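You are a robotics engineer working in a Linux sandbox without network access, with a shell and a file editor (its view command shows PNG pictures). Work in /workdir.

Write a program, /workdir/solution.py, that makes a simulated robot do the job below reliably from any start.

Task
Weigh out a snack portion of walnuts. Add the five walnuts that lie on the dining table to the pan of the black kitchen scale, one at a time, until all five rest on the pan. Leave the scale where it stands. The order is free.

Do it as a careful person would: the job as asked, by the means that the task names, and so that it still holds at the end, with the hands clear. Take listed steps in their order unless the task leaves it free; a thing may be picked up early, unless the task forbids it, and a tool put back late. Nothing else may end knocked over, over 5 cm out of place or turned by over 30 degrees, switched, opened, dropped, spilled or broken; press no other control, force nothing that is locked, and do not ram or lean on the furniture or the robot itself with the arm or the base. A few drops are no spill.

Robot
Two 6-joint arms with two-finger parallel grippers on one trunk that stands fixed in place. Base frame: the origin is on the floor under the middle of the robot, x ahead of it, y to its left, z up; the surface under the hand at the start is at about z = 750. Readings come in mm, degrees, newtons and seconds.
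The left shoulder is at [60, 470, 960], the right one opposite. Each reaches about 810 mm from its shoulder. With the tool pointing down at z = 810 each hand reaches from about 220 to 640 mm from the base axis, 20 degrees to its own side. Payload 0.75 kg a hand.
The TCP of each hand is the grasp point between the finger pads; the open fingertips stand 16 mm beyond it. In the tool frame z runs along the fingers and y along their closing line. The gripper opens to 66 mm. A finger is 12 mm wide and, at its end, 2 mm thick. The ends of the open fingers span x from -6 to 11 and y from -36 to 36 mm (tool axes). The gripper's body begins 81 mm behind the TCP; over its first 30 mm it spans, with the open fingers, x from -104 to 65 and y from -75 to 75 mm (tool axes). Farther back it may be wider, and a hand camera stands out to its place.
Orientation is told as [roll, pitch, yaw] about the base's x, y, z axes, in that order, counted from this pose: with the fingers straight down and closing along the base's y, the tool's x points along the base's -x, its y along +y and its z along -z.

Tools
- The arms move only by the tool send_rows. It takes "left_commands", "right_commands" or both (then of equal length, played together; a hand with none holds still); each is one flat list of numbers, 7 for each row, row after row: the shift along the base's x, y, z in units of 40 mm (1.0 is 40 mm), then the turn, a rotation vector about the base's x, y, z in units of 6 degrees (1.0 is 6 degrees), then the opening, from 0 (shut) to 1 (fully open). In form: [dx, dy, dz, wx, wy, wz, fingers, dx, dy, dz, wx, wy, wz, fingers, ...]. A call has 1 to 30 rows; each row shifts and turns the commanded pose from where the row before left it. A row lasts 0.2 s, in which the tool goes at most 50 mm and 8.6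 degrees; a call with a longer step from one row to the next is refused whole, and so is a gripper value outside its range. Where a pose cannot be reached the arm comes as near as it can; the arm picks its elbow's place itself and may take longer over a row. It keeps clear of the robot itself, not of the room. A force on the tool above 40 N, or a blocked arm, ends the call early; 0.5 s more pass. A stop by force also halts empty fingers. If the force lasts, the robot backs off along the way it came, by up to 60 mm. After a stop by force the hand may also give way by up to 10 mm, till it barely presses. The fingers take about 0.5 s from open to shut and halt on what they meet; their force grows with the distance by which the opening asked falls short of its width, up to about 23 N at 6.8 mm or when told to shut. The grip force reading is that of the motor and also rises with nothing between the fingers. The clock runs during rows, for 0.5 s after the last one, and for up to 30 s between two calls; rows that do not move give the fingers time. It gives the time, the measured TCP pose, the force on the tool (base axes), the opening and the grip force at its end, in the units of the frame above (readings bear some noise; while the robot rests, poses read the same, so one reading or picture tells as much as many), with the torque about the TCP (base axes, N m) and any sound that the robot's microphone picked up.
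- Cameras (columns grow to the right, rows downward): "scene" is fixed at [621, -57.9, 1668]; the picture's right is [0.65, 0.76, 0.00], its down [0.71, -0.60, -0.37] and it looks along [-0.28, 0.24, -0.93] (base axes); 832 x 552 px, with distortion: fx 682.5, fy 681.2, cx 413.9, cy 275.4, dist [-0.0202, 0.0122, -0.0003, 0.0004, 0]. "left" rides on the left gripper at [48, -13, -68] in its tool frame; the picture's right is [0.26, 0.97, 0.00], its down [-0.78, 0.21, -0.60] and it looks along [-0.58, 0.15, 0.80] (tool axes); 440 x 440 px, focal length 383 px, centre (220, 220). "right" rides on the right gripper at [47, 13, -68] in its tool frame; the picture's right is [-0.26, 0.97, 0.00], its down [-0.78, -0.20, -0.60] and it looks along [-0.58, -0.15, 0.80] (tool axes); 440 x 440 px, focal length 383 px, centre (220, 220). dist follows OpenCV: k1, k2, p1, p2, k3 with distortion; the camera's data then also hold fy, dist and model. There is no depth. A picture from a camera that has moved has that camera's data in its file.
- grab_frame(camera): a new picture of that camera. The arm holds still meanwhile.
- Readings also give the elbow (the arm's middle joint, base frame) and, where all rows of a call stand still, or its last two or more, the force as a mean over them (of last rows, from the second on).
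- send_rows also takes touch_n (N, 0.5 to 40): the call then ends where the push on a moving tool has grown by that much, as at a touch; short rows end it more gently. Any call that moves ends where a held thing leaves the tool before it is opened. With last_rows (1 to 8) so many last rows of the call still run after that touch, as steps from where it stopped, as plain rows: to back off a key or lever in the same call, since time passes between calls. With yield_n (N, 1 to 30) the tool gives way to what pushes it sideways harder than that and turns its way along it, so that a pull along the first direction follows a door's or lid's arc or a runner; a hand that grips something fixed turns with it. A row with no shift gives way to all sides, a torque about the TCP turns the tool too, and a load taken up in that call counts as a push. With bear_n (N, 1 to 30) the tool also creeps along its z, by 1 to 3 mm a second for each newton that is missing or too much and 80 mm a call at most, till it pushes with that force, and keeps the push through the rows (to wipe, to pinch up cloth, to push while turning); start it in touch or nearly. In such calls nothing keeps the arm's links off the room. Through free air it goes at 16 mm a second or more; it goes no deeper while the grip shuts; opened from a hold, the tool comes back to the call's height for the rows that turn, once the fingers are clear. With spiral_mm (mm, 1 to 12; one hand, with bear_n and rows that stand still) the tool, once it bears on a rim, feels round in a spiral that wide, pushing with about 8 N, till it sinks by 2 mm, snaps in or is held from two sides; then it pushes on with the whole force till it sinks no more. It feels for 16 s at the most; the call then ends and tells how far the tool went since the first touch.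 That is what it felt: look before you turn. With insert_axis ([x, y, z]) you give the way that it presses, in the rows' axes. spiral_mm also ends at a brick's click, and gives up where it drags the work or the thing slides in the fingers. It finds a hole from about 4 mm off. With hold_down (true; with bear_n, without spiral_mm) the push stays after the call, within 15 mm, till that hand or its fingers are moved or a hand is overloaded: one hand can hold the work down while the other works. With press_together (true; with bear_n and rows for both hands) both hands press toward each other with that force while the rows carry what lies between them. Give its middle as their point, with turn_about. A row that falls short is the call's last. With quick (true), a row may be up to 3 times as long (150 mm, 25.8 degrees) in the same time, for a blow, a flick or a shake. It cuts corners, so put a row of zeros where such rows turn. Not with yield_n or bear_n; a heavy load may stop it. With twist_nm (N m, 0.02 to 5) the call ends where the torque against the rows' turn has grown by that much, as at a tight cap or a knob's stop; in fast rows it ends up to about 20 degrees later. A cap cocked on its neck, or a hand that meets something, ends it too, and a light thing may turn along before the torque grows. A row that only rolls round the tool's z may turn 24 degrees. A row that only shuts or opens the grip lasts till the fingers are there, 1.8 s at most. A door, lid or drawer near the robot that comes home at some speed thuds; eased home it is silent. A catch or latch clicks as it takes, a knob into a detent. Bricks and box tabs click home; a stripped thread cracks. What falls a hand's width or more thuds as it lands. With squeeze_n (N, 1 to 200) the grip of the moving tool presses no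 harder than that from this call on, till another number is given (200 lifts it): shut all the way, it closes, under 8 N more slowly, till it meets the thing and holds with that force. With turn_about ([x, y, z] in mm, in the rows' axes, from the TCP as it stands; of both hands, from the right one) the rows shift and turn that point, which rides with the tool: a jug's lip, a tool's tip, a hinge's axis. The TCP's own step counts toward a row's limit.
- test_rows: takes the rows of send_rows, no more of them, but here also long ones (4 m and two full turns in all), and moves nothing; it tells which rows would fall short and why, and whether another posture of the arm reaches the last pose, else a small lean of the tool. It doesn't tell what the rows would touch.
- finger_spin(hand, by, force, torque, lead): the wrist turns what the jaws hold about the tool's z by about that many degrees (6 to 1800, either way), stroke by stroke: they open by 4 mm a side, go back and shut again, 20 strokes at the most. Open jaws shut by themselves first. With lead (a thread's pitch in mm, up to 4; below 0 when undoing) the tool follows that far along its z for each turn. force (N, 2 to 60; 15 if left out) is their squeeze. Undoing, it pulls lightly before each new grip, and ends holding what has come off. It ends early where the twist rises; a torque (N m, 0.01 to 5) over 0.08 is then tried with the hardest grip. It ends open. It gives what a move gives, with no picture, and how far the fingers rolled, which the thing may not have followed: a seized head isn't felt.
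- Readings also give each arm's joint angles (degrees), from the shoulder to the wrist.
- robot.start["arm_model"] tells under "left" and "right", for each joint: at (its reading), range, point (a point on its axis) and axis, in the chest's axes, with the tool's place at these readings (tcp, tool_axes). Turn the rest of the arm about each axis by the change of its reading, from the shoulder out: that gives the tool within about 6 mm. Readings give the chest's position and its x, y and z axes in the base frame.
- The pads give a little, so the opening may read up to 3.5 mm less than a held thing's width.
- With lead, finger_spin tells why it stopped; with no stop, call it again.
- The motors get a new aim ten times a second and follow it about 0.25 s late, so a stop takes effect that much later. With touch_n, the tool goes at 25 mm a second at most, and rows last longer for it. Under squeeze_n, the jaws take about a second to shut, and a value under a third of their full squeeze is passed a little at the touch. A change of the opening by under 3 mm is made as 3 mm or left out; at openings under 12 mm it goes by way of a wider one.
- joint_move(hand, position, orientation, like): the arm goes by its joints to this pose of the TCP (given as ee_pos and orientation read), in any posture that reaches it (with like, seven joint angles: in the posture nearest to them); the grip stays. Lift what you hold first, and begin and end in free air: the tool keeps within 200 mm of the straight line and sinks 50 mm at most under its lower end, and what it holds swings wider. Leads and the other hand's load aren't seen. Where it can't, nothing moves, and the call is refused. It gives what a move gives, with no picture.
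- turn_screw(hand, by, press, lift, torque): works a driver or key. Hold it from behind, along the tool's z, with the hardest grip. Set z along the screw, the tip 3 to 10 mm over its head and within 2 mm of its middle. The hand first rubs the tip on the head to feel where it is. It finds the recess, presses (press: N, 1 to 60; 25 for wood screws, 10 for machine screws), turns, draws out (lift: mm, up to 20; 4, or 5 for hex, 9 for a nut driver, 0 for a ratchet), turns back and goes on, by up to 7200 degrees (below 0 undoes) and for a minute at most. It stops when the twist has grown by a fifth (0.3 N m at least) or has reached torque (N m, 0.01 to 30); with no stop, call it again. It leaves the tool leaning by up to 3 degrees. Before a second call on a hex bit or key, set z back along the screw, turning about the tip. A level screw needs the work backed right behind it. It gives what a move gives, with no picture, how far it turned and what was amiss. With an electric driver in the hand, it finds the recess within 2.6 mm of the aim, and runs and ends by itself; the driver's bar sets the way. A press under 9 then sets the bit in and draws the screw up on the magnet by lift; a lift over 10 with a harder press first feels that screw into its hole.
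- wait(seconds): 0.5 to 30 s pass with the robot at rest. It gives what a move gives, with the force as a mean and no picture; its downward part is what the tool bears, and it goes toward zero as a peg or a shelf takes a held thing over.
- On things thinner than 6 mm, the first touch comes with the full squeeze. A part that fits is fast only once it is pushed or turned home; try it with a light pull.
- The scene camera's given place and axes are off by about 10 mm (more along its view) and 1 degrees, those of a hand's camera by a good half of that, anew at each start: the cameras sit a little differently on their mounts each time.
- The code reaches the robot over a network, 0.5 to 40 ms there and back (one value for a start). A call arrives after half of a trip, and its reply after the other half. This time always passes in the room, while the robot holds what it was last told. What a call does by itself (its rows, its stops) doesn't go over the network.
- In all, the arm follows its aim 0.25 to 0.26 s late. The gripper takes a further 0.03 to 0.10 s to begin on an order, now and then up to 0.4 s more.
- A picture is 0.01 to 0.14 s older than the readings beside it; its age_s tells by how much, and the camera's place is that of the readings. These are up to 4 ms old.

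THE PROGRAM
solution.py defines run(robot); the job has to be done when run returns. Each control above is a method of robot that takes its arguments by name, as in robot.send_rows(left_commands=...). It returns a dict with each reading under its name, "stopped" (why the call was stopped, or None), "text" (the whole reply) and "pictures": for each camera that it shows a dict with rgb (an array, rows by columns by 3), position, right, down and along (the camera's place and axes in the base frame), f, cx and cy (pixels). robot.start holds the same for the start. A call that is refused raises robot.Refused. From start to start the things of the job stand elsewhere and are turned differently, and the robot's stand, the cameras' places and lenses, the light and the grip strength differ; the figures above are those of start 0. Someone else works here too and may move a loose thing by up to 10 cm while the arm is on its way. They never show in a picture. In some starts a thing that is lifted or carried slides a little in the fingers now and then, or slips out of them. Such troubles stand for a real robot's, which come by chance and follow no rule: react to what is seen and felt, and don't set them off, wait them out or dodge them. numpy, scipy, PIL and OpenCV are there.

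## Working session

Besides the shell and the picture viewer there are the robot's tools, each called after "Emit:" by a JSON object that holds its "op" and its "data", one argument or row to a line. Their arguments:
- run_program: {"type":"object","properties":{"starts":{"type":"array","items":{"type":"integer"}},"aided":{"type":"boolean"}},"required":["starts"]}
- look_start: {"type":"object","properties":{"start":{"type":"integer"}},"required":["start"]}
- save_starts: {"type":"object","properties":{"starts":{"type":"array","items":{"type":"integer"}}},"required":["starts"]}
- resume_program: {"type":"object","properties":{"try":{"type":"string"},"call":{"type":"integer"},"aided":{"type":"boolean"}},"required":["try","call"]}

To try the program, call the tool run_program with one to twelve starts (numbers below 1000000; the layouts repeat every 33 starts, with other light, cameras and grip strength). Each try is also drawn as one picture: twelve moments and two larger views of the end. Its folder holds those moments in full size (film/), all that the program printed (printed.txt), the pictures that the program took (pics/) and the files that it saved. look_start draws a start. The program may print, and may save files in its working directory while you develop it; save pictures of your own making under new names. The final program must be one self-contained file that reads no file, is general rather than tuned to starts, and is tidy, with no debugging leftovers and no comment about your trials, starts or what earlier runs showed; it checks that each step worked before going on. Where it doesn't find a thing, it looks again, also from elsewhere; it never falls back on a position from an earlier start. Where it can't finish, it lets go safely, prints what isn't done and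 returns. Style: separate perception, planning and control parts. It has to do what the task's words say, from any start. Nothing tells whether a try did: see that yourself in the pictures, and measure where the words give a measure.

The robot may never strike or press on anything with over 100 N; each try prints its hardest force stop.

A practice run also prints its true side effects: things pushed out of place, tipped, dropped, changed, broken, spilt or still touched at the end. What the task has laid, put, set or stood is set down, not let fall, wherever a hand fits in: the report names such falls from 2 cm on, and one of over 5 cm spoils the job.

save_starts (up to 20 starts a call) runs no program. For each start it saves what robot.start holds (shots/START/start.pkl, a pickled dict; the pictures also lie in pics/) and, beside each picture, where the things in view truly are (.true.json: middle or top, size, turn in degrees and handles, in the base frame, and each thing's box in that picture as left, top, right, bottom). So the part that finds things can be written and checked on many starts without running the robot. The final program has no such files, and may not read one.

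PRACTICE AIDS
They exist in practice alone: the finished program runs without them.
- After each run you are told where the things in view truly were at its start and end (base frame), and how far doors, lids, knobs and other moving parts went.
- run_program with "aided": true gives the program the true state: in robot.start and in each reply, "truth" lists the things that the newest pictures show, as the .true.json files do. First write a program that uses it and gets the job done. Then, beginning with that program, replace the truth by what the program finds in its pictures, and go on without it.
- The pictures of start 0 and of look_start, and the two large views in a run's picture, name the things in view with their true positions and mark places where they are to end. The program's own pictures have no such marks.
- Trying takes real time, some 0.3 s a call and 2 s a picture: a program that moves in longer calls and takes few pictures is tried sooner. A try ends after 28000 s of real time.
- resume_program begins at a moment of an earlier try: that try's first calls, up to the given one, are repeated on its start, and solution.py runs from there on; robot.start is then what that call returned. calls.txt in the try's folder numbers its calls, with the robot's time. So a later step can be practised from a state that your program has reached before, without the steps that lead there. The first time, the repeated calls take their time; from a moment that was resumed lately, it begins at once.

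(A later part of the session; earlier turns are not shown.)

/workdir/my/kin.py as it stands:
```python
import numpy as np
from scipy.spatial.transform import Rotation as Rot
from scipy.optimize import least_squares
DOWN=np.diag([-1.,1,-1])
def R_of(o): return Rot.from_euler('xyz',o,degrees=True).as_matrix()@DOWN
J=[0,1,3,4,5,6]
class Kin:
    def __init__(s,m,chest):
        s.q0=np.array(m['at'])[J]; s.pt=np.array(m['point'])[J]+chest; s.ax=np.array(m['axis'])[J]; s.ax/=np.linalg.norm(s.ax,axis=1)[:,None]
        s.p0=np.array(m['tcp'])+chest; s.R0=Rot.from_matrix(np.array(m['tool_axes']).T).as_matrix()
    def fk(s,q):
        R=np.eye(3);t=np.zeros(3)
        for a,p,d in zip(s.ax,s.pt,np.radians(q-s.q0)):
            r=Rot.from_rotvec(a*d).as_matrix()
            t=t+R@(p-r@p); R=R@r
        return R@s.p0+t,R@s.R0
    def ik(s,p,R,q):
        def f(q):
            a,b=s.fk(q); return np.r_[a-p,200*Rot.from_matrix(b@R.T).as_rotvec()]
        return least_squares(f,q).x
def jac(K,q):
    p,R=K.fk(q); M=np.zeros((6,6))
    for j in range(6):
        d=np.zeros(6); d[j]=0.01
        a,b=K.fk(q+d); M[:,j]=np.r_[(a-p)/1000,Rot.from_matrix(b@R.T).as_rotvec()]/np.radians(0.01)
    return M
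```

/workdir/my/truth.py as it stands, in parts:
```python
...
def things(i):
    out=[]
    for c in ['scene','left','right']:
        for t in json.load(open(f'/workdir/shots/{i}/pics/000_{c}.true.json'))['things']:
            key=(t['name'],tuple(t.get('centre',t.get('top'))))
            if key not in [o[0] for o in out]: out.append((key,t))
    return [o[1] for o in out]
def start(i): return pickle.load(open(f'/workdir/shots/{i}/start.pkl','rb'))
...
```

View /workdir/my/a.png

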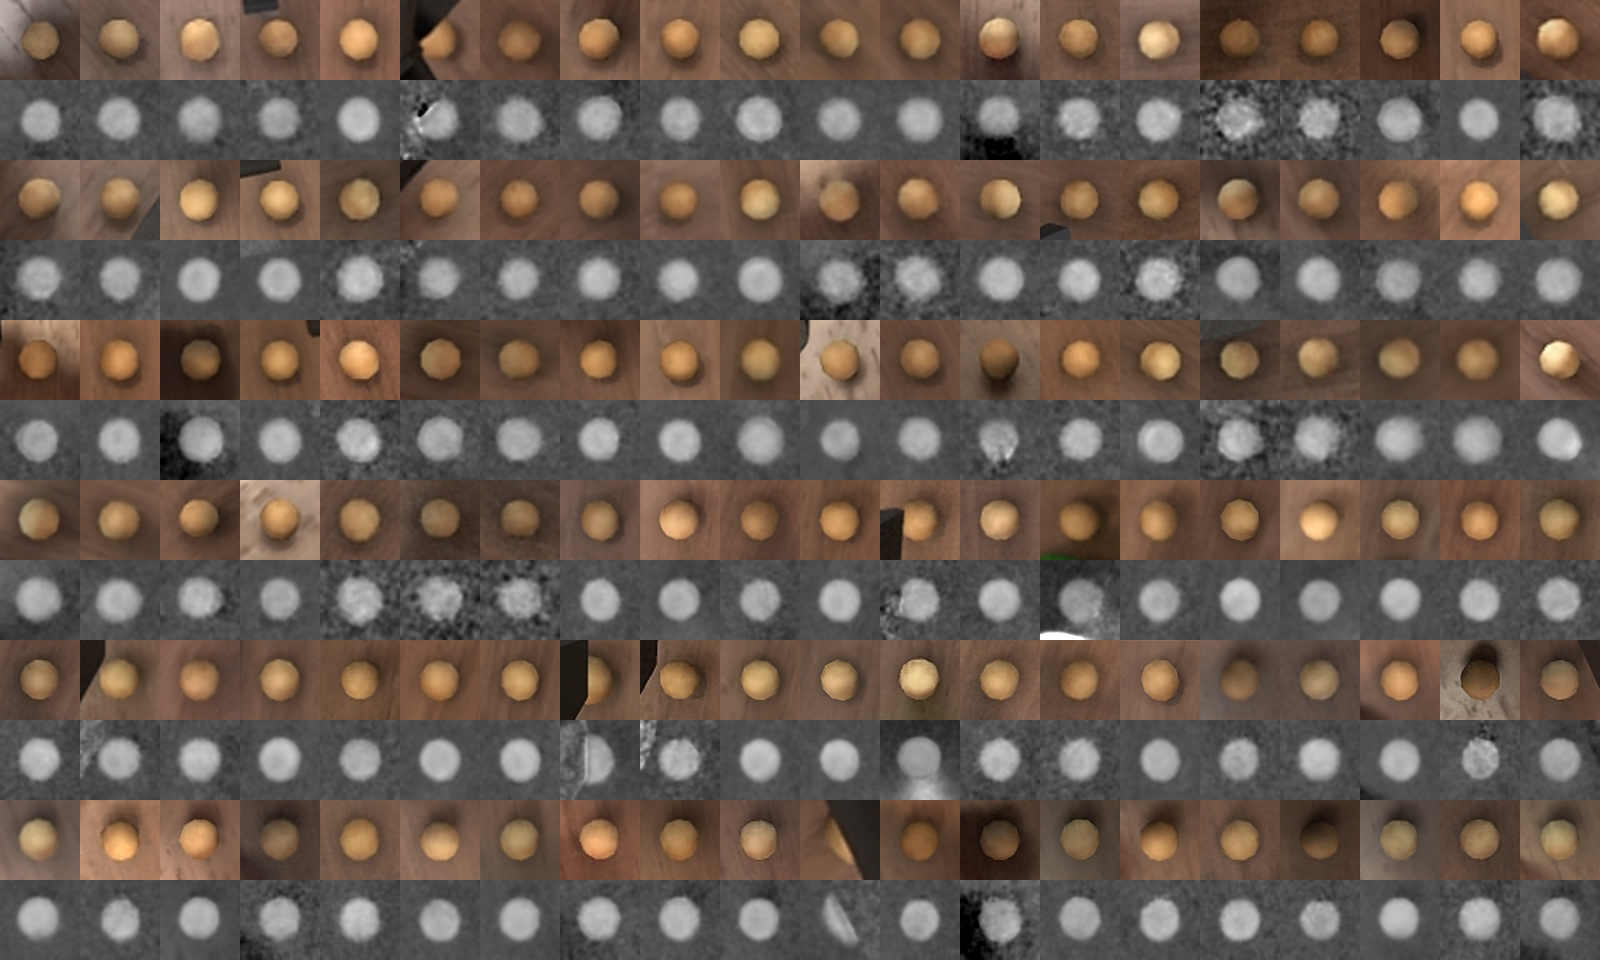

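```bash
cd /workdir; cat > my/per.py <<'E'
import cv2
import numpy as np
from dataclasses import dataclass

WALNUT_RADIUS = 13.0
WALNUT_HALF_HEIGHT = 11.0
OUTLINE_RADIUS = 12.7
UP = np.array([0.0, 0.0, 1.0])


def unit(v):
    return v / np.linalg.norm(v, axis=-1, keepdims=True)


def sample(image, px):
    """Bilinear samples of an image at pixel positions (rows, columns, 2)."""
    px = px.astype(np.float32)
    return cv2.remap(image, px[..., 0], px[..., 1], cv2.INTER_LINEAR, borderMode=cv2.BORDER_REPLICATE)


class View:
    """One picture with its camera model and its colour channels."""

    def __init__(self, picture):
        self.rgb = np.asarray(picture["rgb"])
        self.size = np.array(self.rgb.shape[1::-1])
        self.position = np.array(picture["position"], float)
        self.axes = np.column_stack([picture["right"], picture["down"], picture["along"]]).astype(float)
        self.focal = np.array([picture["f"], picture.get("fy", picture["f"])], float)
        self.centre = np.array([picture["cx"], picture["cy"]], float) - 0.5
        self.dist = np.array(picture.get("dist", np.zeros(5)), float)
        log = np.log(cv2.GaussianBlur(self.rgb.astype(np.float32), (0, 0), 0.8) + 4.0)
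        self.light = log.mean(axis=2)
        self.red = log[..., 0] - log[..., 1]
        self.warm = log[..., 1] - log[..., 2]
        self.yellow = self.warm - 0.8 * self.red

    def _distortion(self, xy):
        k1, k2, p1, p2, k3 = self.dist
        x, y = xy[..., 0], xy[..., 1]
        r2 = np.minimum(x * x + y * y, 1.5)
        radial = r2 * (k1 + r2 * (k2 + r2 * k3))
        return np.stack([x * radial + 2 * p1 * x * y + p2 * (r2 + 2 * x * x),
                         y * radial + 2 * p2 * x * y + p1 * (r2 + 2 * y * y)], axis=-1)

    def project(self, points):
        local = (np.asarray(points, float) - self.position) @ self.axes
        xy = local[..., :2] / np.maximum(local[..., 2:], 1e-3)
        return (xy + self._distortion(xy)) * self.focal + self.centre

    def rays(self, px):
        seen = (np.asarray(px, float) - self.centre) / self.focal
        xy = seen
        for _ in range(4):
            xy = seen - self._distortion(xy)
        return unit(np.concatenate([xy, np.ones_like(xy[..., :1])], axis=-1) @ self.axes.T)

    def on_level(self, rays, z):
        return self.position + rays * (z - self.position[2]) / np.minimum(rays[..., 2:], -1e-3)

    def shows(self, px, margin=0):
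        return np.all((px >= margin) & (px <= self.size - 1 - margin), axis=-1)


@dataclass
class Sighting:
    """A walnut's outline in one picture."""
    centre: np.ndarray
    pixel: np.ndarray
    radius: float
    support: float
    contrast: float
    colour: tuple = ()


def blob_candidates(view, smallest, largest):
    """Centres and radii of patches that are yellower than what is around them."""
    plausible = (view.red > 0.0) & (view.warm < 0.75) & (view.light > 3.0)
    level = np.median(view.yellow[plausible]) if plausible.any() else 0.0
    tan = np.where(plausible, np.clip(view.yellow, level - 0.1, level + 0.3), level).astype(np.float32)
    found = []
    for radius in np.geomspace(smallest, largest, 2 + int(4 * np.log(largest / smallest))):
        step = max(1, int(radius / 5))
        small = cv2.resize(tan, None, fx=1 / step, fy=1 / step, interpolation=cv2.INTER_AREA)
        r = radius / step
        response = cv2.GaussianBlur(small, (0, 0), 0.5 * r) - cv2.GaussianBlur(small, (0, 0), r)
        peak = cv2.dilate(response, np.ones((2 * int(r) + 1,) * 2, np.uint8))
        for row, col in np.argwhere((response >= peak) & (response > 0.03)):
            found.append((response[row, col], (np.array([col, row]) + 0.5) * step - 0.5, radius))
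    kept = []
    for _, pixel, radius in sorted(found, key=lambda c: -c[0]):
        if all(np.linalg.norm(pixel - p) > 0.5 * r or not 0.7 < radius / r < 1.4 for p, r in kept):
            kept.append((pixel, radius))
    return kept[:80]


def trace_outline(view, pixel, radius):
    """Where the colour stops being that of the blob's middle, along rays from there."""
    angle = np.linspace(0, 2 * np.pi, 48, endpoint=False)
    way = np.stack([np.cos(angle), np.sin(angle)], axis=-1)
    steps = radius * np.arange(0.0, 1.8, 0.025)
    px = pixel + way[:, None] * steps[:, None]
    yellow, red, warm = (sample(channel, px) for channel in (view.yellow, view.red, view.warm))
    core = steps < 0.55 * radius
    colour = np.median(red[:, core]), np.median(warm[:, core])
    change = np.abs(yellow - np.median(yellow[:, core]))
    change = np.maximum(change, np.abs(red - colour[0]) - 0.1)
    change = cv2.GaussianBlur(np.minimum(change, 0.25), (0, 0), sigmaX=1.5, sigmaY=0.3)
    total = np.cumsum(change, axis=1)
    w = 8
    rise = (total[:, 2 * w:] - 2 * total[:, w:-w] + total[:, :-2 * w]) / w
    rise[:, :12] = 0
    best = rise.argmax(axis=1)
    strength = rise.max(axis=1)
    edge = pixel + way * ((best + w + 0.5) * 0.025 * radius)[:, None]
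    return edge, strength * view.shows(edge, 2), colour


def fit_walnut(view, pixel, radius):
    """Fits the outline of a squat ball; its size in the picture gives its distance."""
    stretch = np.array([1.0, 1.0, WALNUT_RADIUS / WALNUT_HALF_HEIGHT])
    rng = np.random.default_rng(0)
    for _ in range(3):
        edge, strength, colour = trace_outline(view, pixel, radius)
        strong = strength > 0.05
        if strong.sum() < 20 or not (0.05 < colour[0] < 0.5 and 0.18 < colour[1] < 0.7):
            return None
        rays = unit(view.rays(edge[strong]) * stretch)
        slack = (0.06 * radius + 0.5) / view.focal[0]
        triples = rays[rng.permuted(np.tile(np.arange(len(rays)), (60, 1)), axis=1)[:, :3]]
        axes = unit(np.cross(triples[:, 1] - triples[:, 0], triples[:, 2] - triples[:, 0]) + 1e-15)
        opening = np.arccos(np.clip(np.abs(rays @ axes.T), 0, 1))
        miss = np.abs(opening - np.arccos(np.clip(np.abs(np.sum(axes * triples[:, 0], axis=1)), 0, 1)))
        inlier = miss[:, np.minimum(miss, slack).sum(axis=0).argmin()] < slack
        for _ in range(2):
            cone = np.linalg.lstsq(rays[inlier], np.ones(inlier.sum()), rcond=None)[0]
            half = np.arccos(min(1 / np.linalg.norm(cone), 1 - 1e-9))
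            inlier = np.abs(np.arccos(np.clip(rays @ unit(cone), -1, 1)) - half) < slack
            if inlier.sum() < 16:
                return None
        centre = view.position + unit(cone) * OUTLINE_RADIUS / np.sin(half) / stretch
        pixel = view.project(centre)
        fitted = np.linalg.norm(edge[strong][inlier] - pixel, axis=1).mean()
        if not 0.55 < fitted / radius < 1.6:
            return None
        radius = fitted
    return Sighting(centre, pixel, radius, inlier.sum() / len(edge), np.median(strength[strong][inlier]), colour)


def find_walnuts(view, nearest, farthest):
    """All walnut outlines at distances between the two given, the most complete first."""
    scale = view.focal[0] * OUTLINE_RADIUS
    fits = (fit_walnut(view, *blob) for blob in blob_candidates(view, scale / farthest, scale / nearest))
    kept = []
    for fit in sorted((f for f in fits if f and f.support >= 0.5), key=lambda f: -f.support):
        if all(np.linalg.norm(fit.pixel - k.pixel) > 0.8 * max(k.radius, fit.radius) for k in kept):
            kept.append(fit)
    return kept
E
cat > my/t1.py <<'E'
import sys,time; sys.path.insert(0,'my')
from truth import *
from per import *
np.set_printoptions(precision=2,suppress=True,linewidth=200)
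good=[]
for i in range(40):
    s=start(i); v=View(s['pictures']['scene']); W=np.array([t['centre'] for t in things(i) if t['name']=='walnut'])
    t0=time.time(); F=find_walnuts(v,v.position[2]-800,(v.position[2]-750)*1.3); t0=time.time()-t0
    hit=[]
    for f in F:
        p=v.on_level(unit(f.centre-v.position),761); d=np.linalg.norm(W-p,axis=1); ratio=np.linalg.norm(f.centre-v.position)/np.linalg.norm(p-v.position)
        if d.min()<50: hit.append((p-W[d.argmin()])[:2]); good.append([f.support,f.contrast,ratio,*f.colour])
        else: print('   FP',i,f.pixel,p,'%.2f %.2f %.2f'%(f.support,f.contrast,ratio),np.array(f.colour))
    hit=np.array(hit); print(i,len(hit),hit.mean(0),np.abs(hit-hit.mean(0)).max().round(1),'%.2fs'%t0)
print(np.percentile(good,[0,2,10,50,90,100],axis=0))
E
python3 my/t1.py
```

```text
0 5 [1.88 2.25] 3.6 0.18s
1 5 [22.01 -7.16] 4.8 0.09s
2 5 [-7.26 -0.19] 6.6 0.07s
   FP 3 [368.92 150.15] [175.24 152.45 761.  ] 0.62 0.07 0.76 [0.28 0.31]
3 5 [-13.93  13.34] 3.5 0.07s
   FP 4 [ 51.46 270.11] [ 452.16 -513.38  761.  ] 0.50 0.08 0.62 [0.25 0.33]
4 5 [ 2.28 15.05] 2.2 0.10s
   FP 5 [787.32 221.12] [609.81 660.72 761.  ] 0.50 0.07 0.62 [0.17 0.31]
5 5 [-13.    -8.02] 4.8 0.06s
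   FP 6 [622.06 115.52] [ 412.32 -426.61  761.  ] 0.65 0.11 0.38 [0.28 0.43]
6 5 [ 20.59 -23.74] 1.6 0.09s
7 5 [-4.55  2.85] 0.7 0.05s
8 5 [ 3.18 -7.93] 2.3 0.06s
   FP 9 [534.1   56.77] [ 191.42 -364.5   761.  ] 0.50 0.06 1.48 [0.14 0.35]
9 5 [-8.35 -1.57] 2.9 0.13s
10 5 [13.51 -4.49] 3.9 0.06s
11 5 [ 0.89 11.91] 3.6 0.10s
   FP 12 [246.67 108.15] [ 228.07 -440.08  761.  ] 0.52 0.07 0.51 [0.21 0.32]
   FP 12 [117.95 158.6 ] [ 441.79 -545.18  761.  ] 0.50 0.09 0.57 [0.24 0.33]
   FP 12 [669.3  359.89] [195.71 386.42 761.  ] 0.50 0.08 0.66 [0.22 0.27]
12 5 [ 7.95 -6.33] 3.2 0.14s
13 5 [  8.59 -12.13] 1.7 0.06s
   FP 14 [177.36  66.54] [ 641.9 -493.8  761. ] 0.58 0.08 0.73 [0.22 0.37]
14 5 [-7.63 -0.76] 4.0 0.09s
   FP 15 [797.52 133.61] [-358.12  242.04  761.  ] 0.52 0.06 1.32 [0.4  0.53]
   FP 15 [152.92 151.58] [ 664.63 -567.43  761.  ] 0.50 0.08 0.62 [0.3  0.39]
15 5 [-5.92 -2.5 ] 5.3 0.14s
   FP 16 [235.29  40.89] [ 440.63 -550.57  761.  ] 0.60 0.10 0.60 [0.31 0.4 ]
   FP 16 [468.85 186.05] [207.91 -78.32 761.  ] 0.52 0.07 0.71 [0.34 0.36]
16 5 [22.02 -0.53] 3.7 0.11s
17 5 [-15.32  -0.99] 2.9 0.07s
   FP 18 [223.3   39.31] [-386.67   42.02  761.  ] 0.67 0.07 1.33 [0.44 0.65]
18 5 [-21.02  -0.83] 3.0 0.11s
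19 5 [  3.53 -10.68] 1.8 0.06s
   FP 20 [238.86 274.09] [213.84 121.63 761.  ] 0.54 0.08 0.77 [0.31 0.43]
20 5 [19.09 -7.56] 5.5 0.06s
   FP 21 [717.69 198.77] [440.17 431.51 761.  ] 0.50 0.07 0.78 [0.46 0.5 ]
   FP 21 [219.01 195.97] [ 169.59 -163.51  761.  ] 0.50 0.06 1.35 [0.28 0.29]
21 5 [-12.01  -5.08] 1.4 0.06s
   FP 22 [144.62  82.29] [ -81.43 -740.02  761.  ] 0.58 0.09 0.66 [0.3  0.44]
   FP 22 [498.86 211.07] [ 183.35 -158.19  761.  ] 0.56 0.06 1.52 [0.28 0.34]
   FP 22 [107.22  46.6 ] [-152.81 -806.46  761.  ] 0.52 0.11 0.52 [0.31 0.43]
22 5 [-1.49  9.51] 3.1 0.10s
23 5 [-6.97 -7.53] 3.3 0.07s
24 5 [25.24 -8.78] 0.8 0.05s
   FP 25 [477.98 125.38] [183.66 153.19 761.  ] 0.50 0.07 0.76 [0.32 0.41]
25 5 [-0.67  1.34] 3.9 0.06s
26 5 [10.82 13.23] 1.5 0.06s
27 5 [-15.62  16.91] 4.4 0.06s
28 5 [8.8  2.83] 1.9 0.05s
   FP 29 [541.26 155.96] [ 650.4  -181.72  761.  ] 0.65 0.15 0.50 [0.07 0.23]
   FP 29 [751.43 270.34] [ 422.47 -529.03  761.  ] 0.50 0.07 0.71 [0.24 0.4 ]
29 5 [-19.35  16.76] 2.6 0.09s
   FP 30 [533.19 152.04] [202.81 323.36 761.  ] 0.50 0.08 0.65 [0.24 0.34]
30 5 [14.94  5.1 ] 2.0 0.08s
   FP 31 [461.9   66.91] [ 720.38 -179.58  761.  ] 0.71 0.17 0.35 [0.14 0.24]
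   FP 31 [681.69 186.27] [ 390.48 -379.1   761.  ] 0.54 0.09 1.11 [0.26 0.38]
31 5 [ 11.67 -10.33] 3.2 0.08s
32 5 [14.93 -8.6 ] 2.5 0.08s
33 5 [8.69 9.15] 9.3 0.08s
   FP 34 [252.11  21.9 ] [402.89 718.34 761.  ] 0.58 0.09 0.60 [0.18 0.31]
34 5 [-3.   12.76] 3.8 0.09s
   FP 35 [691.79 112.84] [441.77 615.59 761.  ] 0.56 0.10 0.51 [0.19 0.25]
35 5 [ 8.98 -5.41] 3.1 0.09s
36 5 [5.53 6.98] 1.7 0.06s
   FP 37 [102.61 225.27] [ 630.27 -402.51  761.  ] 0.52 0.10 0.36 [0.25 0.33]
   FP 37 [170.78 114.06] [ 425.37 -518.13  761.  ] 0.50 0.10 0.57 [0.28 0.39]
   FP 37 [ 54.95 190.99] [ 656.57 -513.76  761.  ] 0.50 0.08 0.57 [0.25 0.33]
37 5 [-15.19  -1.92] 1.7 0.12s
   FP 38 [  9.61 100.87] [ 602.2  -755.11  761.  ] 0.56 0.07 1.20 [0.5  0.64]
   FP 38 [26.25 88.17] [ 562.99 -754.54  761.  ] 0.52 0.07 1.33 [0.49 0.65]
   FP 38 [686.43  45.84] [-415.09  108.76  761.  ] 0.50 0.07 1.55 [0.5  0.61]
38 5 [11.33  8.39] 4.7 0.15s
   FP 39 [193.26 442.54] [ 207.96 -284.9   761.  ] 0.58 0.07 2.69 [0.47 0.55]
   FP 39 [217.7  368.09] [ 192.92 -162.48  761.  ] 0.54 0.09 1.46 [0.29 0.44]
39 5 [10.95 -2.96] 1.0 0.10s
[[0.62 0.05 0.85 0.15 0.28]
 [0.75 0.06 0.87 0.17 0.29]
 [0.92 0.07 0.89 0.2  0.34]
 [1.   0.09 0.94 0.26 0.39]
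 [1.   0.1  0.99 0.31 0.45]
 [1.   0.11 1.16 0.37 0.49]]
```

```bash
cd /workdir; cat > my/an5.py <<'E'
import pickle,sys; sys.path.insert(0,'my')
from kin import *
from per import *
np.set_printoptions(precision=2,suppress=True,linewidth=200)
for run in ['004_start2','004_start35']:
  L=pickle.load(open(f'runs/{run}/log.pkl','rb')); s=L[0][2]
  W=np.array([t['centre'] for t in s['truth'] if t['name']=='walnut'])
  for h in ['left','right']:
    K=Kin(s['arm_model'][h],np.array([0,0,960.])); obs=[]; k=0
    for n,a,r,c in L:
        if n=='send_rows': last=r
        if n=='grab_frame' and a['camera']==h:
            k+=1
            if h=='right' and 1<k<=5: continue
            v=View(r['pictures'][h]); p=np.array(last[h+'_ee_pos']);R=R_of(last[h+'_orientation']); q=np.array(last[h+'_joint angles'])[J]
            for f in find_walnuts(v,120,600):
                d=np.linalg.norm(W-f.centre,axis=1)
                if f.support>.8 and d.min()<70: obs.append((p,R,q,R.T@(v.position-p),R.T@v.axes,v.axes.T@(f.centre-v.position),W[d.argmin()],k))
    def pred(x,o,mode):
        p,R,q,cp,cR,m,w,k=o
        a,b=K.fk(q); 
        dq=x[6:12].copy()
        if mode>=2:
            Jv=jac(K,q)[2]; dq=dq-x[12:18]*Jv*5
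        a2,b2=K.fk(q+dq)
        p=p+a2-a; R=b2@b.T@R
        if mode>=1: p=p+x[18:21]
        Rc=R@cR@Rot.from_rotvec(np.radians(x[3:6])).as_matrix(); pc=p+R@(cp+x[:3])
        return Rc.T@(w-pc),p-o[0],np.degrees(Rot.from_matrix(R@o[1].T).as_rotvec())
    for mode in (0,1,2):
        def res(x):
            out=[]
            for o in obs:
                l=pred(x,o,mode)[0]; out+=list(383*(l[:2]/l[2]-o[5][:2]/o[5][2]))
            return np.r_[out,x[:3]/6,x[3:6]/.6,x[6:12]/3,x[12:18]/2,x[18:21]/5]
        x=least_squares(res,np.zeros(21),loss='soft_l1').x
        r=res(x)[:2*len(obs)]
        print(run,h,mode,len(obs),'rms px %.2f'%r.std(),'cam',x[:6],'dq',x[6:12],'flex',x[12:18],x[18:])
    rat=np.array([(np.linalg.norm(pred(x,o,mode)[0]),np.linalg.norm(o[5])/np.linalg.norm(pred(x,o,mode)[0])) for o in obs])
    print('   ratio near',rat[rat[:,0]<300,1].mean(),rat[rat[:,0]<300,1].std(),'far',rat[rat[:,0]>300,1].mean(),rat[rat[:,0]>300,1].std())
    seen=set()
    for o in obs[::5]:
        print('     ',o[0],*pred(x,o,mode)[1:])
E
python3 my/an5.py
```

```text
004_start2 left 0 36 rms px 0.76 cam [ 6.76 -0.91 -9.29 -0.26 -0.33 -0.15] dq [ 0.74 -0.36 -0.22 -1.15 -0.94 -1.77] flex [0. 0. 0. 0. 0. 0.] [0. 0. 0.]
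004_start2 left 1 36 rms px 0.25 cam [  4.52  -1.3  -12.98  -0.19  -0.1    0.02] dq [ 0.32 -0.08 -0.24 -1.15 -1.53 -2.12] flex [-0. -0.  0. -0. -0. -0.] [-6.28 -0.44 -1.41]
004_start2 left 2 36 rms px 0.24 cam [  4.46  -1.29 -11.31  -0.2   -0.09   0.03] dq [ 0.29  0.19 -0.27 -1.14 -1.48 -2.16] flex [ 0.   -0.05 -0.09  0.48  0.4   0.  ] [-6.81 -0.37  0.74]
   ratio near 0.994078908860557 0.006767440593416552 far 0.9578149709342451 0.03642424072705498
      [303.2 199.3 995. ] [-0.57 -4.35  2.34] [-0.57 -2.01 -2.71]
      [300.4 200.7 905.6] [-0.7  -4.93  2.18] [-0.61 -1.94 -3.02]
      [330.6  52.5 950.1] [-1.91 -5.41  2.52] [-0.88 -1.95 -2.62]
      [401.4  97.6 984.5] [-1.46 -4.45  3.57] [-0.3  -2.24 -2.56]
      [352.2 349.6 952.2] [-0.04 -0.    3.25] [ 1.24 -2.46 -2.55]
      [ 497.9  351.  1002.5] [ 0.18 -0.42  2.24] [ 0.64 -2.09 -2.5 ]
      [549.3 349.1 999.4] [-0.12 -0.49  2.26] [ 0.65 -2.07 -2.37]
      [301.2 297.9 949.4] [ 0.44 -2.92  2.13] [-0.16 -2.04 -2.9 ]
004_start2 right 0 25 rms px 0.59 cam [-3.8  -0.25  1.87 -0.    0.3   0.14] dq [ 0.18  0.38 -0.34 -1.55  1.68 -1.15] flex [0. 0. 0. 0. 0. 0.] [0. 0. 0.]
004_start2 right 1 25 rms px 0.31 cam [-1.6   1.7   2.75 -0.09  0.19  0.07] dq [ 0.45 -0.08  0.19 -1.46  1.74 -0.91] flex [ 0.  0.  0. -0.  0.  0.] [5.91 0.83 0.27]
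004_start2 right 2 25 rms px 0.31 cam [-1.52  1.65  2.49 -0.11  0.2   0.08] dq [ 0.46  0.04  0.21 -1.47  1.77 -0.9 ] flex [ 0.   -0.03 -0.05 -0.02  0.06 -0.  ] [5.89 0.76 0.17]
   ratio near 0.9554196138560438 0.012703965120905603 far 0.9519023287142 0.022200191225867413
      [ 419.  -168.9  909.8] [-4.22  3.48 -1.19] [-0.38 -0.09  3.24]
      [300.6 -98.8 909.2] [ 3.24 -5.72 -0.28] [-2.34 -0.13  1.89]
      [328.4  -1.9 954.2] [ 3.36 -5.4  -0.06] [-2.36 -0.34  1.32]
      [398.8 -94.9 988.4] [ 1.97 -4.82 -1.24] [-2.41  0.11  1.54]
      [ 478.8 -147.5 1004.5] [ 1.18 -3.9  -0.11] [-2.27  0.61  1.14]
004_start35 left 0 23 rms px 0.92 cam [-6.29  0.3   4.32 -0.57  0.11  0.16] dq [ 0.8  -0.07 -0.32 -1.18 -0.82 -1.5 ] flex [0. 0. 0. 0. 0. 0.] [0. 0. 0.]
004_start35 left 1 23 rms px 0.27 cam [-9.83 -0.6   0.94 -0.33  0.43  0.44] dq [ 0.4  -0.02 -0.37 -1.16 -1.36 -1.78] flex [ 0. -0. -0.  0. -0.  0.] [-6.73  0.53 -2.71]
004_start35 left 2 23 rms px 0.27 cam [-9.78 -0.5   1.02 -0.32  0.41  0.43] dq [ 0.41  0.04 -0.29 -1.18 -1.32 -1.77] flex [-0.   -0.01 -0.08  0.36  0.04  0.  ] [-6.65  0.35 -2.42]
   ratio near 0.9785935717591783 0.005962313530420704 far 0.9484880688501113 0.017559691265469014
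      [303.1 198.4 995.8] [-1.3  -3.57 -0.4 ] [-0.5  -1.98 -2.43]
      [349.  300.5 993.3] [-0.22 -1.54 -0.5 ] [ 0.12 -2.05 -2.45]
      [ 479.9  198.3 1001.8] [-1.74 -2.54 -1.06] [-0.15 -1.82 -2.08]
      [350.3 348.9 950.2] [-0.35  0.17  0.45] [ 1.14 -2.39 -2.32]
      [ 549.3  349.2 1000.7] [-0.82 -0.56 -0.49] [ 0.7  -1.94 -2.1 ]
004_start35 right 0 20 rms px 0.75 cam [-9.86  1.41  7.18  0.37  0.38  0.21] dq [ 0.16  0.26 -0.43 -1.56  1.78 -0.37] flex [0. 0. 0. 0. 0. 0.] [0. 0. 0.]
004_start35 right 1 20 rms px 0.51 cam [-6.65  3.54  7.92  0.16  0.25  0.14] dq [ 0.49 -0.17  0.18 -1.44  1.83 -0.09] flex [0. 0. 0. 0. 0. 0.] [7.02 1.   0.9 ]
004_start35 right 2 20 rms px 0.49 cam [-5.93  3.76  6.29  0.05  0.22  0.11] dq [ 0.45 -0.1   0.35 -1.36  1.9  -0.16] flex [ 0.    0.05 -0.16  0.08 -0.34 -0.  ] [7.69 1.51 0.54]
   ratio near 0.9431033463124188 0.010064527928379585 far 0.9408911776063147 0.04024069538524166
      [ 420.6 -168.5  911.9] [-2.95  4.51 -0.67] [-0.2   0.64  2.89]
      [302.6 -99.4 911.1] [ 4.59 -5.17 -0.05] [-2.4   0.04  1.08]
      [332.8   2.4 985.3] [ 5.01 -4.59 -0.46] [-2.4  -0.27  0.36]
      [ 480.3 -147.4 1005.4] [ 2.51 -3.15 -0.16] [-2.31  0.82  0.39]
```

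```bash
cd /workdir; cat > my/an6.py <<'E'
import pickle,sys; sys.path.insert(0,'my')
from kin import *
np.set_printoptions(precision=2,suppress=True,linewidth=200)
for run in ['004_start2','004_start35']:
  L=pickle.load(open(f'runs/{run}/log.pkl','rb')); s=L[0][2]
  for h in ['left','right']:
    K=Kin(s['arm_model'][h],np.array([0,0,960.])); prev=K.q0; pc=(K.p0,K.R0); D=[];E=[]
    for n,a,r,c in L:
        if n=='send_rows' and h+'_commands' in a:
            q=np.array(r[h+'_joint angles'])[J]; qc=K.ik(*c[h],q)
            Rm=Rot.from_rotvec(0.2*Rot.from_matrix(pc[1]@c[h][1].T).as_rotvec()).as_matrix()@c[h][1]
            qb=K.ik(c[h][0]*.8+pc[0]*.2,Rm,q); pc=c[h]
            D.append(qc-qb);E.append(q-qc); prev=q
    D=np.array(D);E=np.array(E)
    print(run,h)
    for j in range(6):
        print('  j',j,'up',E[D[:,j]>.5,j],'down',E[D[:,j]<-.5,j])
E
python3 my/an6.py
```

```text
004_start2 left
  j 0 up [-0.26 -0.05 -0.06  0.19] down [-0.18 -0.07 -0.16 -0.17 -0.53  0.19 -0.16]
  j 1 up [-0.44 -1.04 -0.42  0.82  0.25  1.41  0.78] down [0.85 1.16 2.13 1.76 0.86 0.87 0.93]
  j 2 up [-0.03  0.26 -0.54 -1.06 -1.41 -0.74] down [ 0.    0.2   0.58 -0.53 -1.86 -0.91 -2.23 -1.62 -0.42]
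  j 3 up [0.21 0.83 0.72] down [1.   1.44]
  j 4 up [-0.46 -0.01 -0.19  0.8   1.1   1.64  2.42  1.64  0.24] down [ 0.59 -0.06  0.16  0.97  1.74  0.52]
  j 5 up [-0.21 -0.11  0.5   0.19 -0.11  0.19 -0.18] down [-0.65  0.69 -0.23 -0.13  0.11 -0.34 -0.77 -0.43 -0.03  0.14 -0.22]
004_start2 right
  j 0 up [-0.01  0.09 -0.76 -0.36] down [-0.22  0.15  0.26  0.11 -0.2  -0.35]
  j 1 up [-0.81 -0.77 -0.95 -1.1   1.2 ] down [0.47 1.31 2.42 2.32 1.17 0.53]
  j 2 up [-0.76 -0.34 -1.34 -1.55  0.18  0.16] down [-0.67 -0.11  0.16  1.24 -2.96 -0.51]
  j 3 up [-1.34  0.92] down [0.69 0.39 1.43 1.12]
  j 4 up [ 1.84  0.76  0.26 -0.01 -0.47  2.33  0.74] down [ 0.46  0.76  0.61 -0.01]
  j 5 up [-0.11  0.13  0.23 -1.02 -0.97] down [ 1.57  0.23  0.21 -0.01  0.19  0.24 -0.31]
004_start35 left
  j 0 up [-0.15  0.05  0.39] down [-0.28  0.03 -0.36 -0.38 -0.43 -0.01  0.04]
  j 1 up [-1.03 -1.43 -0.61  0.59  0.45  1.71  0.39] down [1.26 0.86 1.83 1.45 0.77 0.78 0.73]
  j 2 up [-0.72  0.06 -0.32 -0.85 -0.91 -0.83] down [ 0.32  0.78 -0.63 -1.39 -0.98 -3.   -0.82 -0.2 ]
  j 3 up [0.21 0.92 1.03] down [1.2  1.34]
  j 4 up [ 0.23 -0.02 -0.2   0.89  0.96  1.43  3.21  0.74  0.43] down [0.08 0.33 0.25 1.06 1.54 0.91]
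  j 5 up [-0.1   0.4  -0.1   0.1   0.09 -0.17] down [-0.75  0.1  -0.53  0.07  0.12 -0.74 -0.97 -0.43 -0.23 -0.25 -0.11]
004_start35 right
  j 0 up [-0.12 -0.02 -0.67 -0.57] down [-0.34 -0.07 -0.15 -0.21 -0.22  0.02]
  j 1 up [-0.81 -0.68 -0.96 -0.11  1.72] down [0.77 1.81 2.72 2.42 2.08 1.03]
  j 2 up [-1.36 -0.85 -2.14 -2.16 -1.64 -0.94] down [-1.18 -0.11 -1.05 -0.75 -4.   -0.92]
  j 3 up [-1.95  1.02] down [0.78 0.48 1.23 1.62]
  j 4 up [2.06 1.27 0.28 1.1  0.44 2.95 0.75] down [1.07 1.37 1.73 0.91]
  j 5 up [-0.12 -0.07 -0.07 -0.83 -1.58] down [ 2.27  0.13 -0.3  -0.11 -0.11 -0.06 -0.13]
```

```bash
cd /workdir; cat >> my/kin.py <<'E'
def rod(a,t):
    K=np.array([[0,-a[2],a[1]],[a[2],0,-a[0]],[-a[1],a[0],0]]); return np.eye(3)+np.sin(t)*K+(1-np.cos(t))*K@K
def fkj(s,q):
    R=np.eye(3);t=np.zeros(3);A=[];P=[]
    for a,p,d in zip(s.ax,s.pt,np.radians(q-s.q0)):
        A.append(R@a);P.append(R@p+t)
        r=rod(a,d); t=t+R@(p-r@p); R=R@r
    p=R@s.p0+t; A=np.array(A);P=np.array(P)
    return p,R@s.R0,np.vstack([np.cross(A,p-P).T,A.T]),P,A
def nik(s,p,R,q):
    for _ in range(6):
        a,b,Jm,_,_=fkj(s,q); M=R@b.T
        e=np.r_[p-a,.5*np.array([M[2,1]-M[1,2],M[0,2]-M[2,0],M[1,0]-M[0,1]])]
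        q=q+np.degrees(np.linalg.solve(Jm,e))
        if np.abs(e).max()<1e-4: break
    return q
E
cat > my/an7.py <<'E'
import pickle,sys; sys.path.insert(0,'my')
from kin import *
np.set_printoptions(precision=2,suppress=True,linewidth=200)
for run in ['003_start0','004_start2','004_start35']:
  L=pickle.load(open(f'runs/{run}/log.pkl','rb')); s=L[0][2]
  for h in ['left','right']:
    K=Kin(s['arm_model'][h],np.array([0,0,960.]))
    calls=[(np.array(l[1][h+'_commands']).reshape(-1,7),np.array(l[2][h+'_joint angles'])[J]) for l in L if l[0]=='send_rows' and h+'_commands' in l[1]]
    if not calls: continue
    def path(x):
        p=K.p0+x[:3]; R=Rot.from_rotvec(np.radians(x[3:6])).as_matrix()@K.R0; q=K.q0; out=[]
        for rows,qm in calls:
            Q=[]
            for r in rows:
                p=p+r[:3]*40; R=Rot.from_rotvec(np.radians(6*r[3:6])).as_matrix()@R; q=nik(K,p,R,q); Q.append(q)
            _,_,Jm,P,A=fkj(K,q); com=(P[4]*.5+p*.5)
            out.append((Q,np.cross(A,com-P)[:,2]/500))
        return out
    cache={}
    def res(x,full=False):
        k=tuple(x[:6])
        if k not in cache: cache[k]=path(x)
        e=K.q0.copy(); out=[]
        for (Q,g),(rows,qm) in zip(cache[k],calls):
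            for q in Q:
                c=q-x[12:18]*g; e=np.clip(e,c-abs(x[6:12]),c+abs(x[6:12]))
            out.append(e-qm); e=qm.copy()
        if full: return np.array(out)
        return np.r_[np.ravel(out),x[:3]/30,x[3:6]/5,x[12:]/5]
    x=least_squares(res,np.r_[np.zeros(6),np.full(6,.5),np.zeros(6)],max_nfev=15,diff_step=None).x
    print(run,h,'off',x[:6],'d',x[6:12],'sag',x[12:],'rms',res(x,True).std(0), s[h+'_orientation'])
    if run=='004_start2' and h=='right': print(res(x,True))
E
python3 my/an7.py
```

```text
003_start0 left off [-0.47  0.36  1.31 -0.03 -0.3  -0.02] d [0.13 1.02 0.42 0.5  0.29 0.22] sag [ 0.    0.58  0.47 -0.    0.    0.  ] rms [0.04 0.05 0.13 0.   0.11 0.05] [0.2, 0.5, -0.2]
004_start2 left off [ 1.55 -1.31  7.53 -0.52 -0.94 -0.08] d [ 0.14  0.94  0.3   0.13 -0.18  0.23] sag [0.   1.22 0.72 0.21 0.6  0.  ] rms [0.14 0.21 0.38 0.14 0.33 0.18] [0.2, 0.5, -0.2]
004_start2 right off [-0.79  1.52 11.69  1.01 -1.08  0.01] d [0.26 1.08 0.43 0.2  0.27 0.23] sag [ 0.    1.5   0.71  0.61 -0.42 -0.  ] rms [0.13 0.34 0.49 0.12 0.29 0.2 ] [-0.5, 0.5, 0.0]
[[ 0.17  0.06 -0.03  0.22 -0.08  0.16]
 [ 0.03  0.38  0.13  0.14  0.02 -0.19]
 [ 0.14  0.02  0.22  0.04 -0.21  0.08]
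 [ 0.08 -0.37  0.38 -0.15 -0.17  0.12]
 [-0.14  0.07 -0.18  0.09  0.33 -0.18]
 [-0.01  0.55 -0.62 -0.13  0.13 -0.12]
 [-0.03 -0.61  0.73  0.07 -0.47  0.17]
 [-0.14 -0.35  0.39  0.14 -0.01 -0.43]
 [ 0.11 -0.1   0.52  0.25 -0.05 -0.09]
 [ 0.18  0.44 -1.06  0.    0.64  0.26]
 [-0.03 -0.12 -0.43  0.07  0.37 -0.03]
 [ 0.3   0.33 -0.09  0.13  0.21  0.24]]
004_start35 left off [ 0.93 -1.01  8.23 -0.65 -1.01 -0.13] d [0.14 0.98 0.41 0.12 0.21 0.25] sag [-0.    1.27  0.74  0.22  0.11 -0.  ] rms [0.14 0.14 0.17 0.15 0.17 0.17] [0.4, 0.5, -0.1]
004_start35 right off [ 0.98  2.16 12.05  0.96 -0.86  0.08] d [ 0.17  1.11  0.49  0.15 -0.31  0.2 ] sag [-0.    1.37  0.65  0.54 -0.52 -0.  ] rms [0.09 0.23 0.21 0.16 0.24 0.16] [-0.4, 0.5, 0.2]
```

```bash
cd /workdir; cat > my/an8.py <<'E'
import pickle,sys; sys.path.insert(0,'my')
from kin import *
from per import *
np.set_printoptions(precision=2,suppress=True,linewidth=200)
L=pickle.load(open('runs/003_start0/log.pkl','rb')); s=L[0][2]
P=[r['pictures']['left'] for n,a,r in L if n=='grab_frame' and a['camera']=='left']
v=View(P[0]); p=np.array(s['left_ee_pos']);R=R_of(s['left_orientation'])
v.position=R.T@(v.position-p); v.axes=R.T@v.axes; print(v.position,v.axes.T); p0=v.position.copy()
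pts=np.array([(6,33,16),(-6,33,16),(6,-33,16),(-6,-33,16),(6,16.5,16),(-6,16.5,16),(6,-16.5,16),(-6,-16.5,16)],float)
px=np.array([(318,161),(303,193),(40,89),(40,122),(255,145),(242,177),(115,108),(112,146)])
def res(x):
    v.position=p0+x; return (v.project(pts)-px).ravel()
x=least_squares(res,np.zeros(3)).x; print(x,res(x))
# crops
out=[]
for k,c in [(0,(311,177)),(0,(40,105)),(1,(250,161)),(1,(113,126)),(2,(187,140))]:
    im=(255*(P[k]['rgb'][:,:,::-1]/255.)**0.5).astype('u1'); out.append(cv2.resize(im[c[1]-38:c[1]+38,c[0]-38:c[0]+38],None,fx=5,fy=5,interpolation=cv2.INTER_CUBIC))
cv2.imwrite('my/a.png',np.hstack(out))
E
python3 my/an8.py
```

```text
[ 47.55 -12.93 -68.33] [[ 0.26  0.97  0.  ]
 [-0.78  0.21 -0.6 ]
 [-0.58  0.15  0.8 ]]
[-5.93 11.22 -0.82] [ 0.99 -6.34 -2.47  1.36  0.57 -4.07  1.22 12.3   0.1  -6.34 -1.35  3.5   1.23 -4.13 -0.74  4.53]
```

View /workdir/my/a.png

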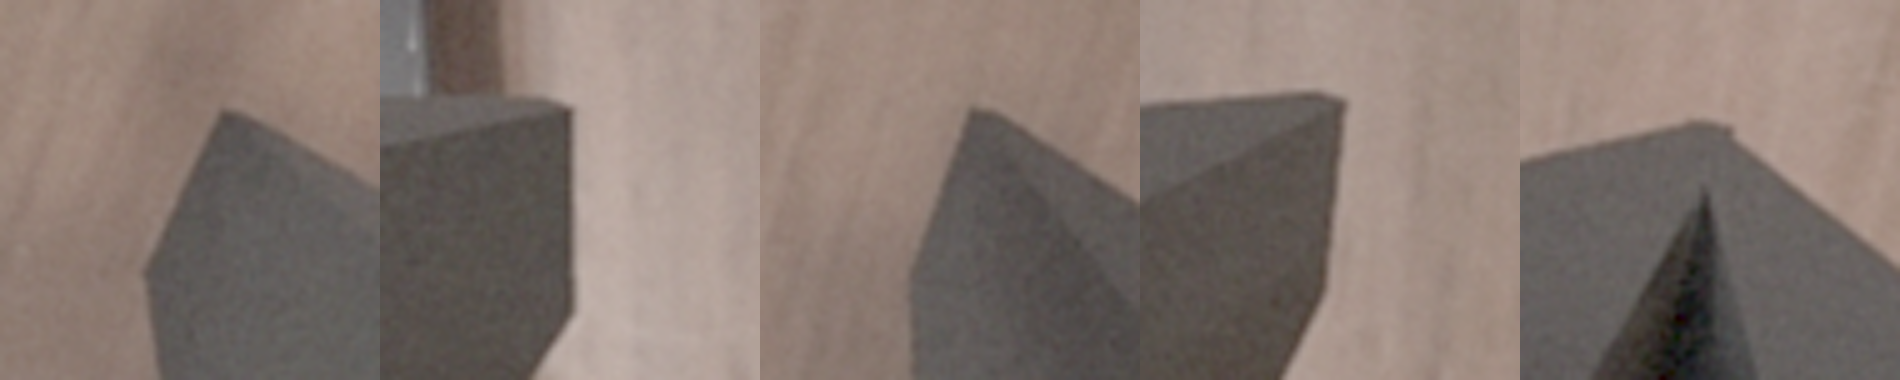

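```bash
cd /workdir; cat > my/an9.py <<'E'
import pickle,sys,time; sys.path.insert(0,'my')
from kin import *
from per import *
from truth import *
np.set_printoptions(precision=2,suppress=True,linewidth=200)
def edges(m,w):
    # m: xa, xb, y0, xo,yo, xi,yi, ztip, thick
    xa,xb,y0,xo,yo,xi,yi,zt,th=m
    segs=[((xo,yo,-10),(xa,y0+th,zt)),((xa,y0,zt),(xb,y0,zt)),((xb,y0,zt),(xi,yi,-10))]
    P=[];D=[]
    t=np.linspace(.12,.88,10)[:,None]
    for sg in (1,-1):
        for a,b in segs:
            a=(np.array(a)+[0,w/2,0])*[1,sg,1]; b=(np.array(b)+[0,w/2,0])*[1,sg,1]
            P.append(a+(b-a)*t); D.append(np.tile(sg*unit(b-a),(len(t),1)))
    return np.vstack(P),np.vstack(D)
def normals(v,P,D):
    d=unit(v.project(P+D)-v.project(P)); return np.stack([-d[...,1],d[...,0]],-1)
def coarse(v,m,w):
    P,D=edges(m,w); n=normals(v,P,D)
    g=np.stack(np.meshgrid(np.arange(-22,22.1,1),np.arange(-22,22.1,1),np.arange(-27,27.1,3)),-1).reshape(-1,3)@v.axes.T
    g=g[np.linalg.norm(g,axis=1)<27]
    px=v.project(P[None]-g[:,None]); L=cv2.GaussianBlur(v.light,(0,0),1.5)
    sc=(np.clip(sample(L,px+4*n)-sample(L,px-4*n),-.3,.5)*v.shows(px,4)).mean(1)
    return g[sc.argmax()],sc.max()
def measure(v,m,w,off,rng=6):
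    P,D=edges(m,w); n=normals(v,P-off,D); px=v.project(P-off)
    t=np.arange(-rng,rng+.01,.25); I=sample(np.exp(v.light),px[:,None]+n[:,None]*t[:,None])
    gr=I[:,6:]-I[:,:-6]; k=gr.argmax(1); st=np.log(I[np.arange(len(I)),k+6]/I[np.arange(len(I)),k])
    ok=(st>.2)&v.shows(px,rng+1)
    return px+n*t[k+3][:,None],n,ok
views=[]
def add(pic,p,R,w,h):
    v=View(pic); v.position=R.T@(v.position-p); v.axes=R.T@v.axes; views.append([v,w,h,None])
for i in range(40):
    s=start(i)
    for h in ('left','right'): add(s['pictures'][h],np.array(s[h+'_ee_pos']),R_of(s[h+'_orientation']),s[h+'_gripper_width'],h)
L=pickle.load(open('runs/003_start0/log.pkl','rb')); s=L[0][2]
P=[r['pictures']['left'] for n,a,r in L if n=='grab_frame' and a['camera']=='left']
add(P[1],np.array(s['left_ee_pos']),R_of(s['left_orientation']),33.0,'left')
m=np.array([7.3,-2.3,0,14,11,-10,2,16,1.3])
for it in range(4):
    if it<2:
        for V in views: V[3],sc=coarse(V[0],m,V[1])
    M=[measure(V[0],m,V[1],V[3]) for V in views]
    N=len(views)
    def res(x):
        mm=x[:9]; offs=x[9:].reshape(-1,3).copy(); offs[-1]=offs[0]; out=[]
        for V,(e,n,ok),o in zip(views,M,offs):
            P,D=edges(mm,V[1]); out.append(((V[0].project(P-o)-e)*n).sum(1)*ok*(5 if V[1]<50 else 1))
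        return np.r_[np.concatenate(out),offs.ravel()/6,(mm-m)/10]
    r=least_squares(res,np.r_[m,np.ravel([V[3] for V in views])],loss='soft_l1',max_nfev=8); x=r.x; m=x[:9]
    for V,o in zip(views,x[9:].reshape(-1,3)): V[3]=o
    views[-1][3]=views[0][3]
    O=x[9:].reshape(-1,3)[:-1]; print(m,'med res',np.median(np.abs(r.fun[:60*N][r.fun[:60*N]!=0])),O[::2].mean(0),O[1::2].mean(0),O.std(0),np.abs(O).max(0))
print([ (k,int(M[k][2][:30].sum()),int(M[k][2][30:].sum())) for k in range(N) if min(M[k][2][:30].sum(),M[k][2][30:].sum())<15])
print(O[4],O[5],O[70],O[71])
out=[]
for k in list(range(0,22))+[70,80]:
    v,w,h,o=views[k]; im=v.rgb[:,:,::-1].copy(); 
    for p in v.project(edges(m,w)[0]-o): cv2.circle(im,tuple(np.round(p).astype(int)),2,(0,255,0),-1)
    out.append(im[40:300])
cv2.imwrite('my/a.png',np.vstack([np.hstack(out[k:k+4]) for k in range(0,24,4)]))
E
time python3 my/an9.py
```

```text
[  7.86  -1.89  -0.11  13.84  11.08 -10.73   2.33  15.38   1.66] med res 0.6973360070832628 [0.   0.82 0.5 ] [ 0.3   2.27 -1.97] [4.62 4.17 6.3 ] [16.67 14.19 18.65]
[  7.96  -1.82  -0.    13.81  11.09 -10.69   2.35  15.19   1.8 ] med res 0.6705068175014001 [0.2  0.76 0.11] [ 0.43  2.24 -2.18] [4.59 4.13 6.28] [16.66 14.1  18.71]
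[  8.02  -1.82  -0.06  13.8   11.1  -10.72   2.4   15.18   1.84] med res 0.5864131358753434 [0.21 0.75 0.11] [ 0.42  2.24 -2.18] [4.6  4.13 6.27] [16.66 14.09 18.72]
[  7.68  -1.83  -0.11  13.85  11.54 -10.91   2.4   15.73   2.97] med res 0.4082774255104684 [0.13 0.78 0.77] [ 0.29  2.19 -1.56] [4.68 4.13 6.27] [17.02 14.21 19.17]
[(7, 12, 28), (17, 7, 26), (23, 8, 30), (25, 4, 28), (27, 10, 30), (29, 14, 24), (31, 3, 30), (34, 25, 8), (37, 14, 30), (41, 4, 30), (43, 3, 30), (49, 12, 22), (53, 7, 23), (57, 12, 25), (59, 10, 30), (71, 7, 23), (75, 11, 30), (79, 13, 26)]
[  3.94  -1.42 -12.63] [-1.88  2.2   4.03] [-8.77  0.36  2.74] [-2.99  7.8   4.13]
real	1m36.677s
user	1m36.335s
sys	0m3.899s
```

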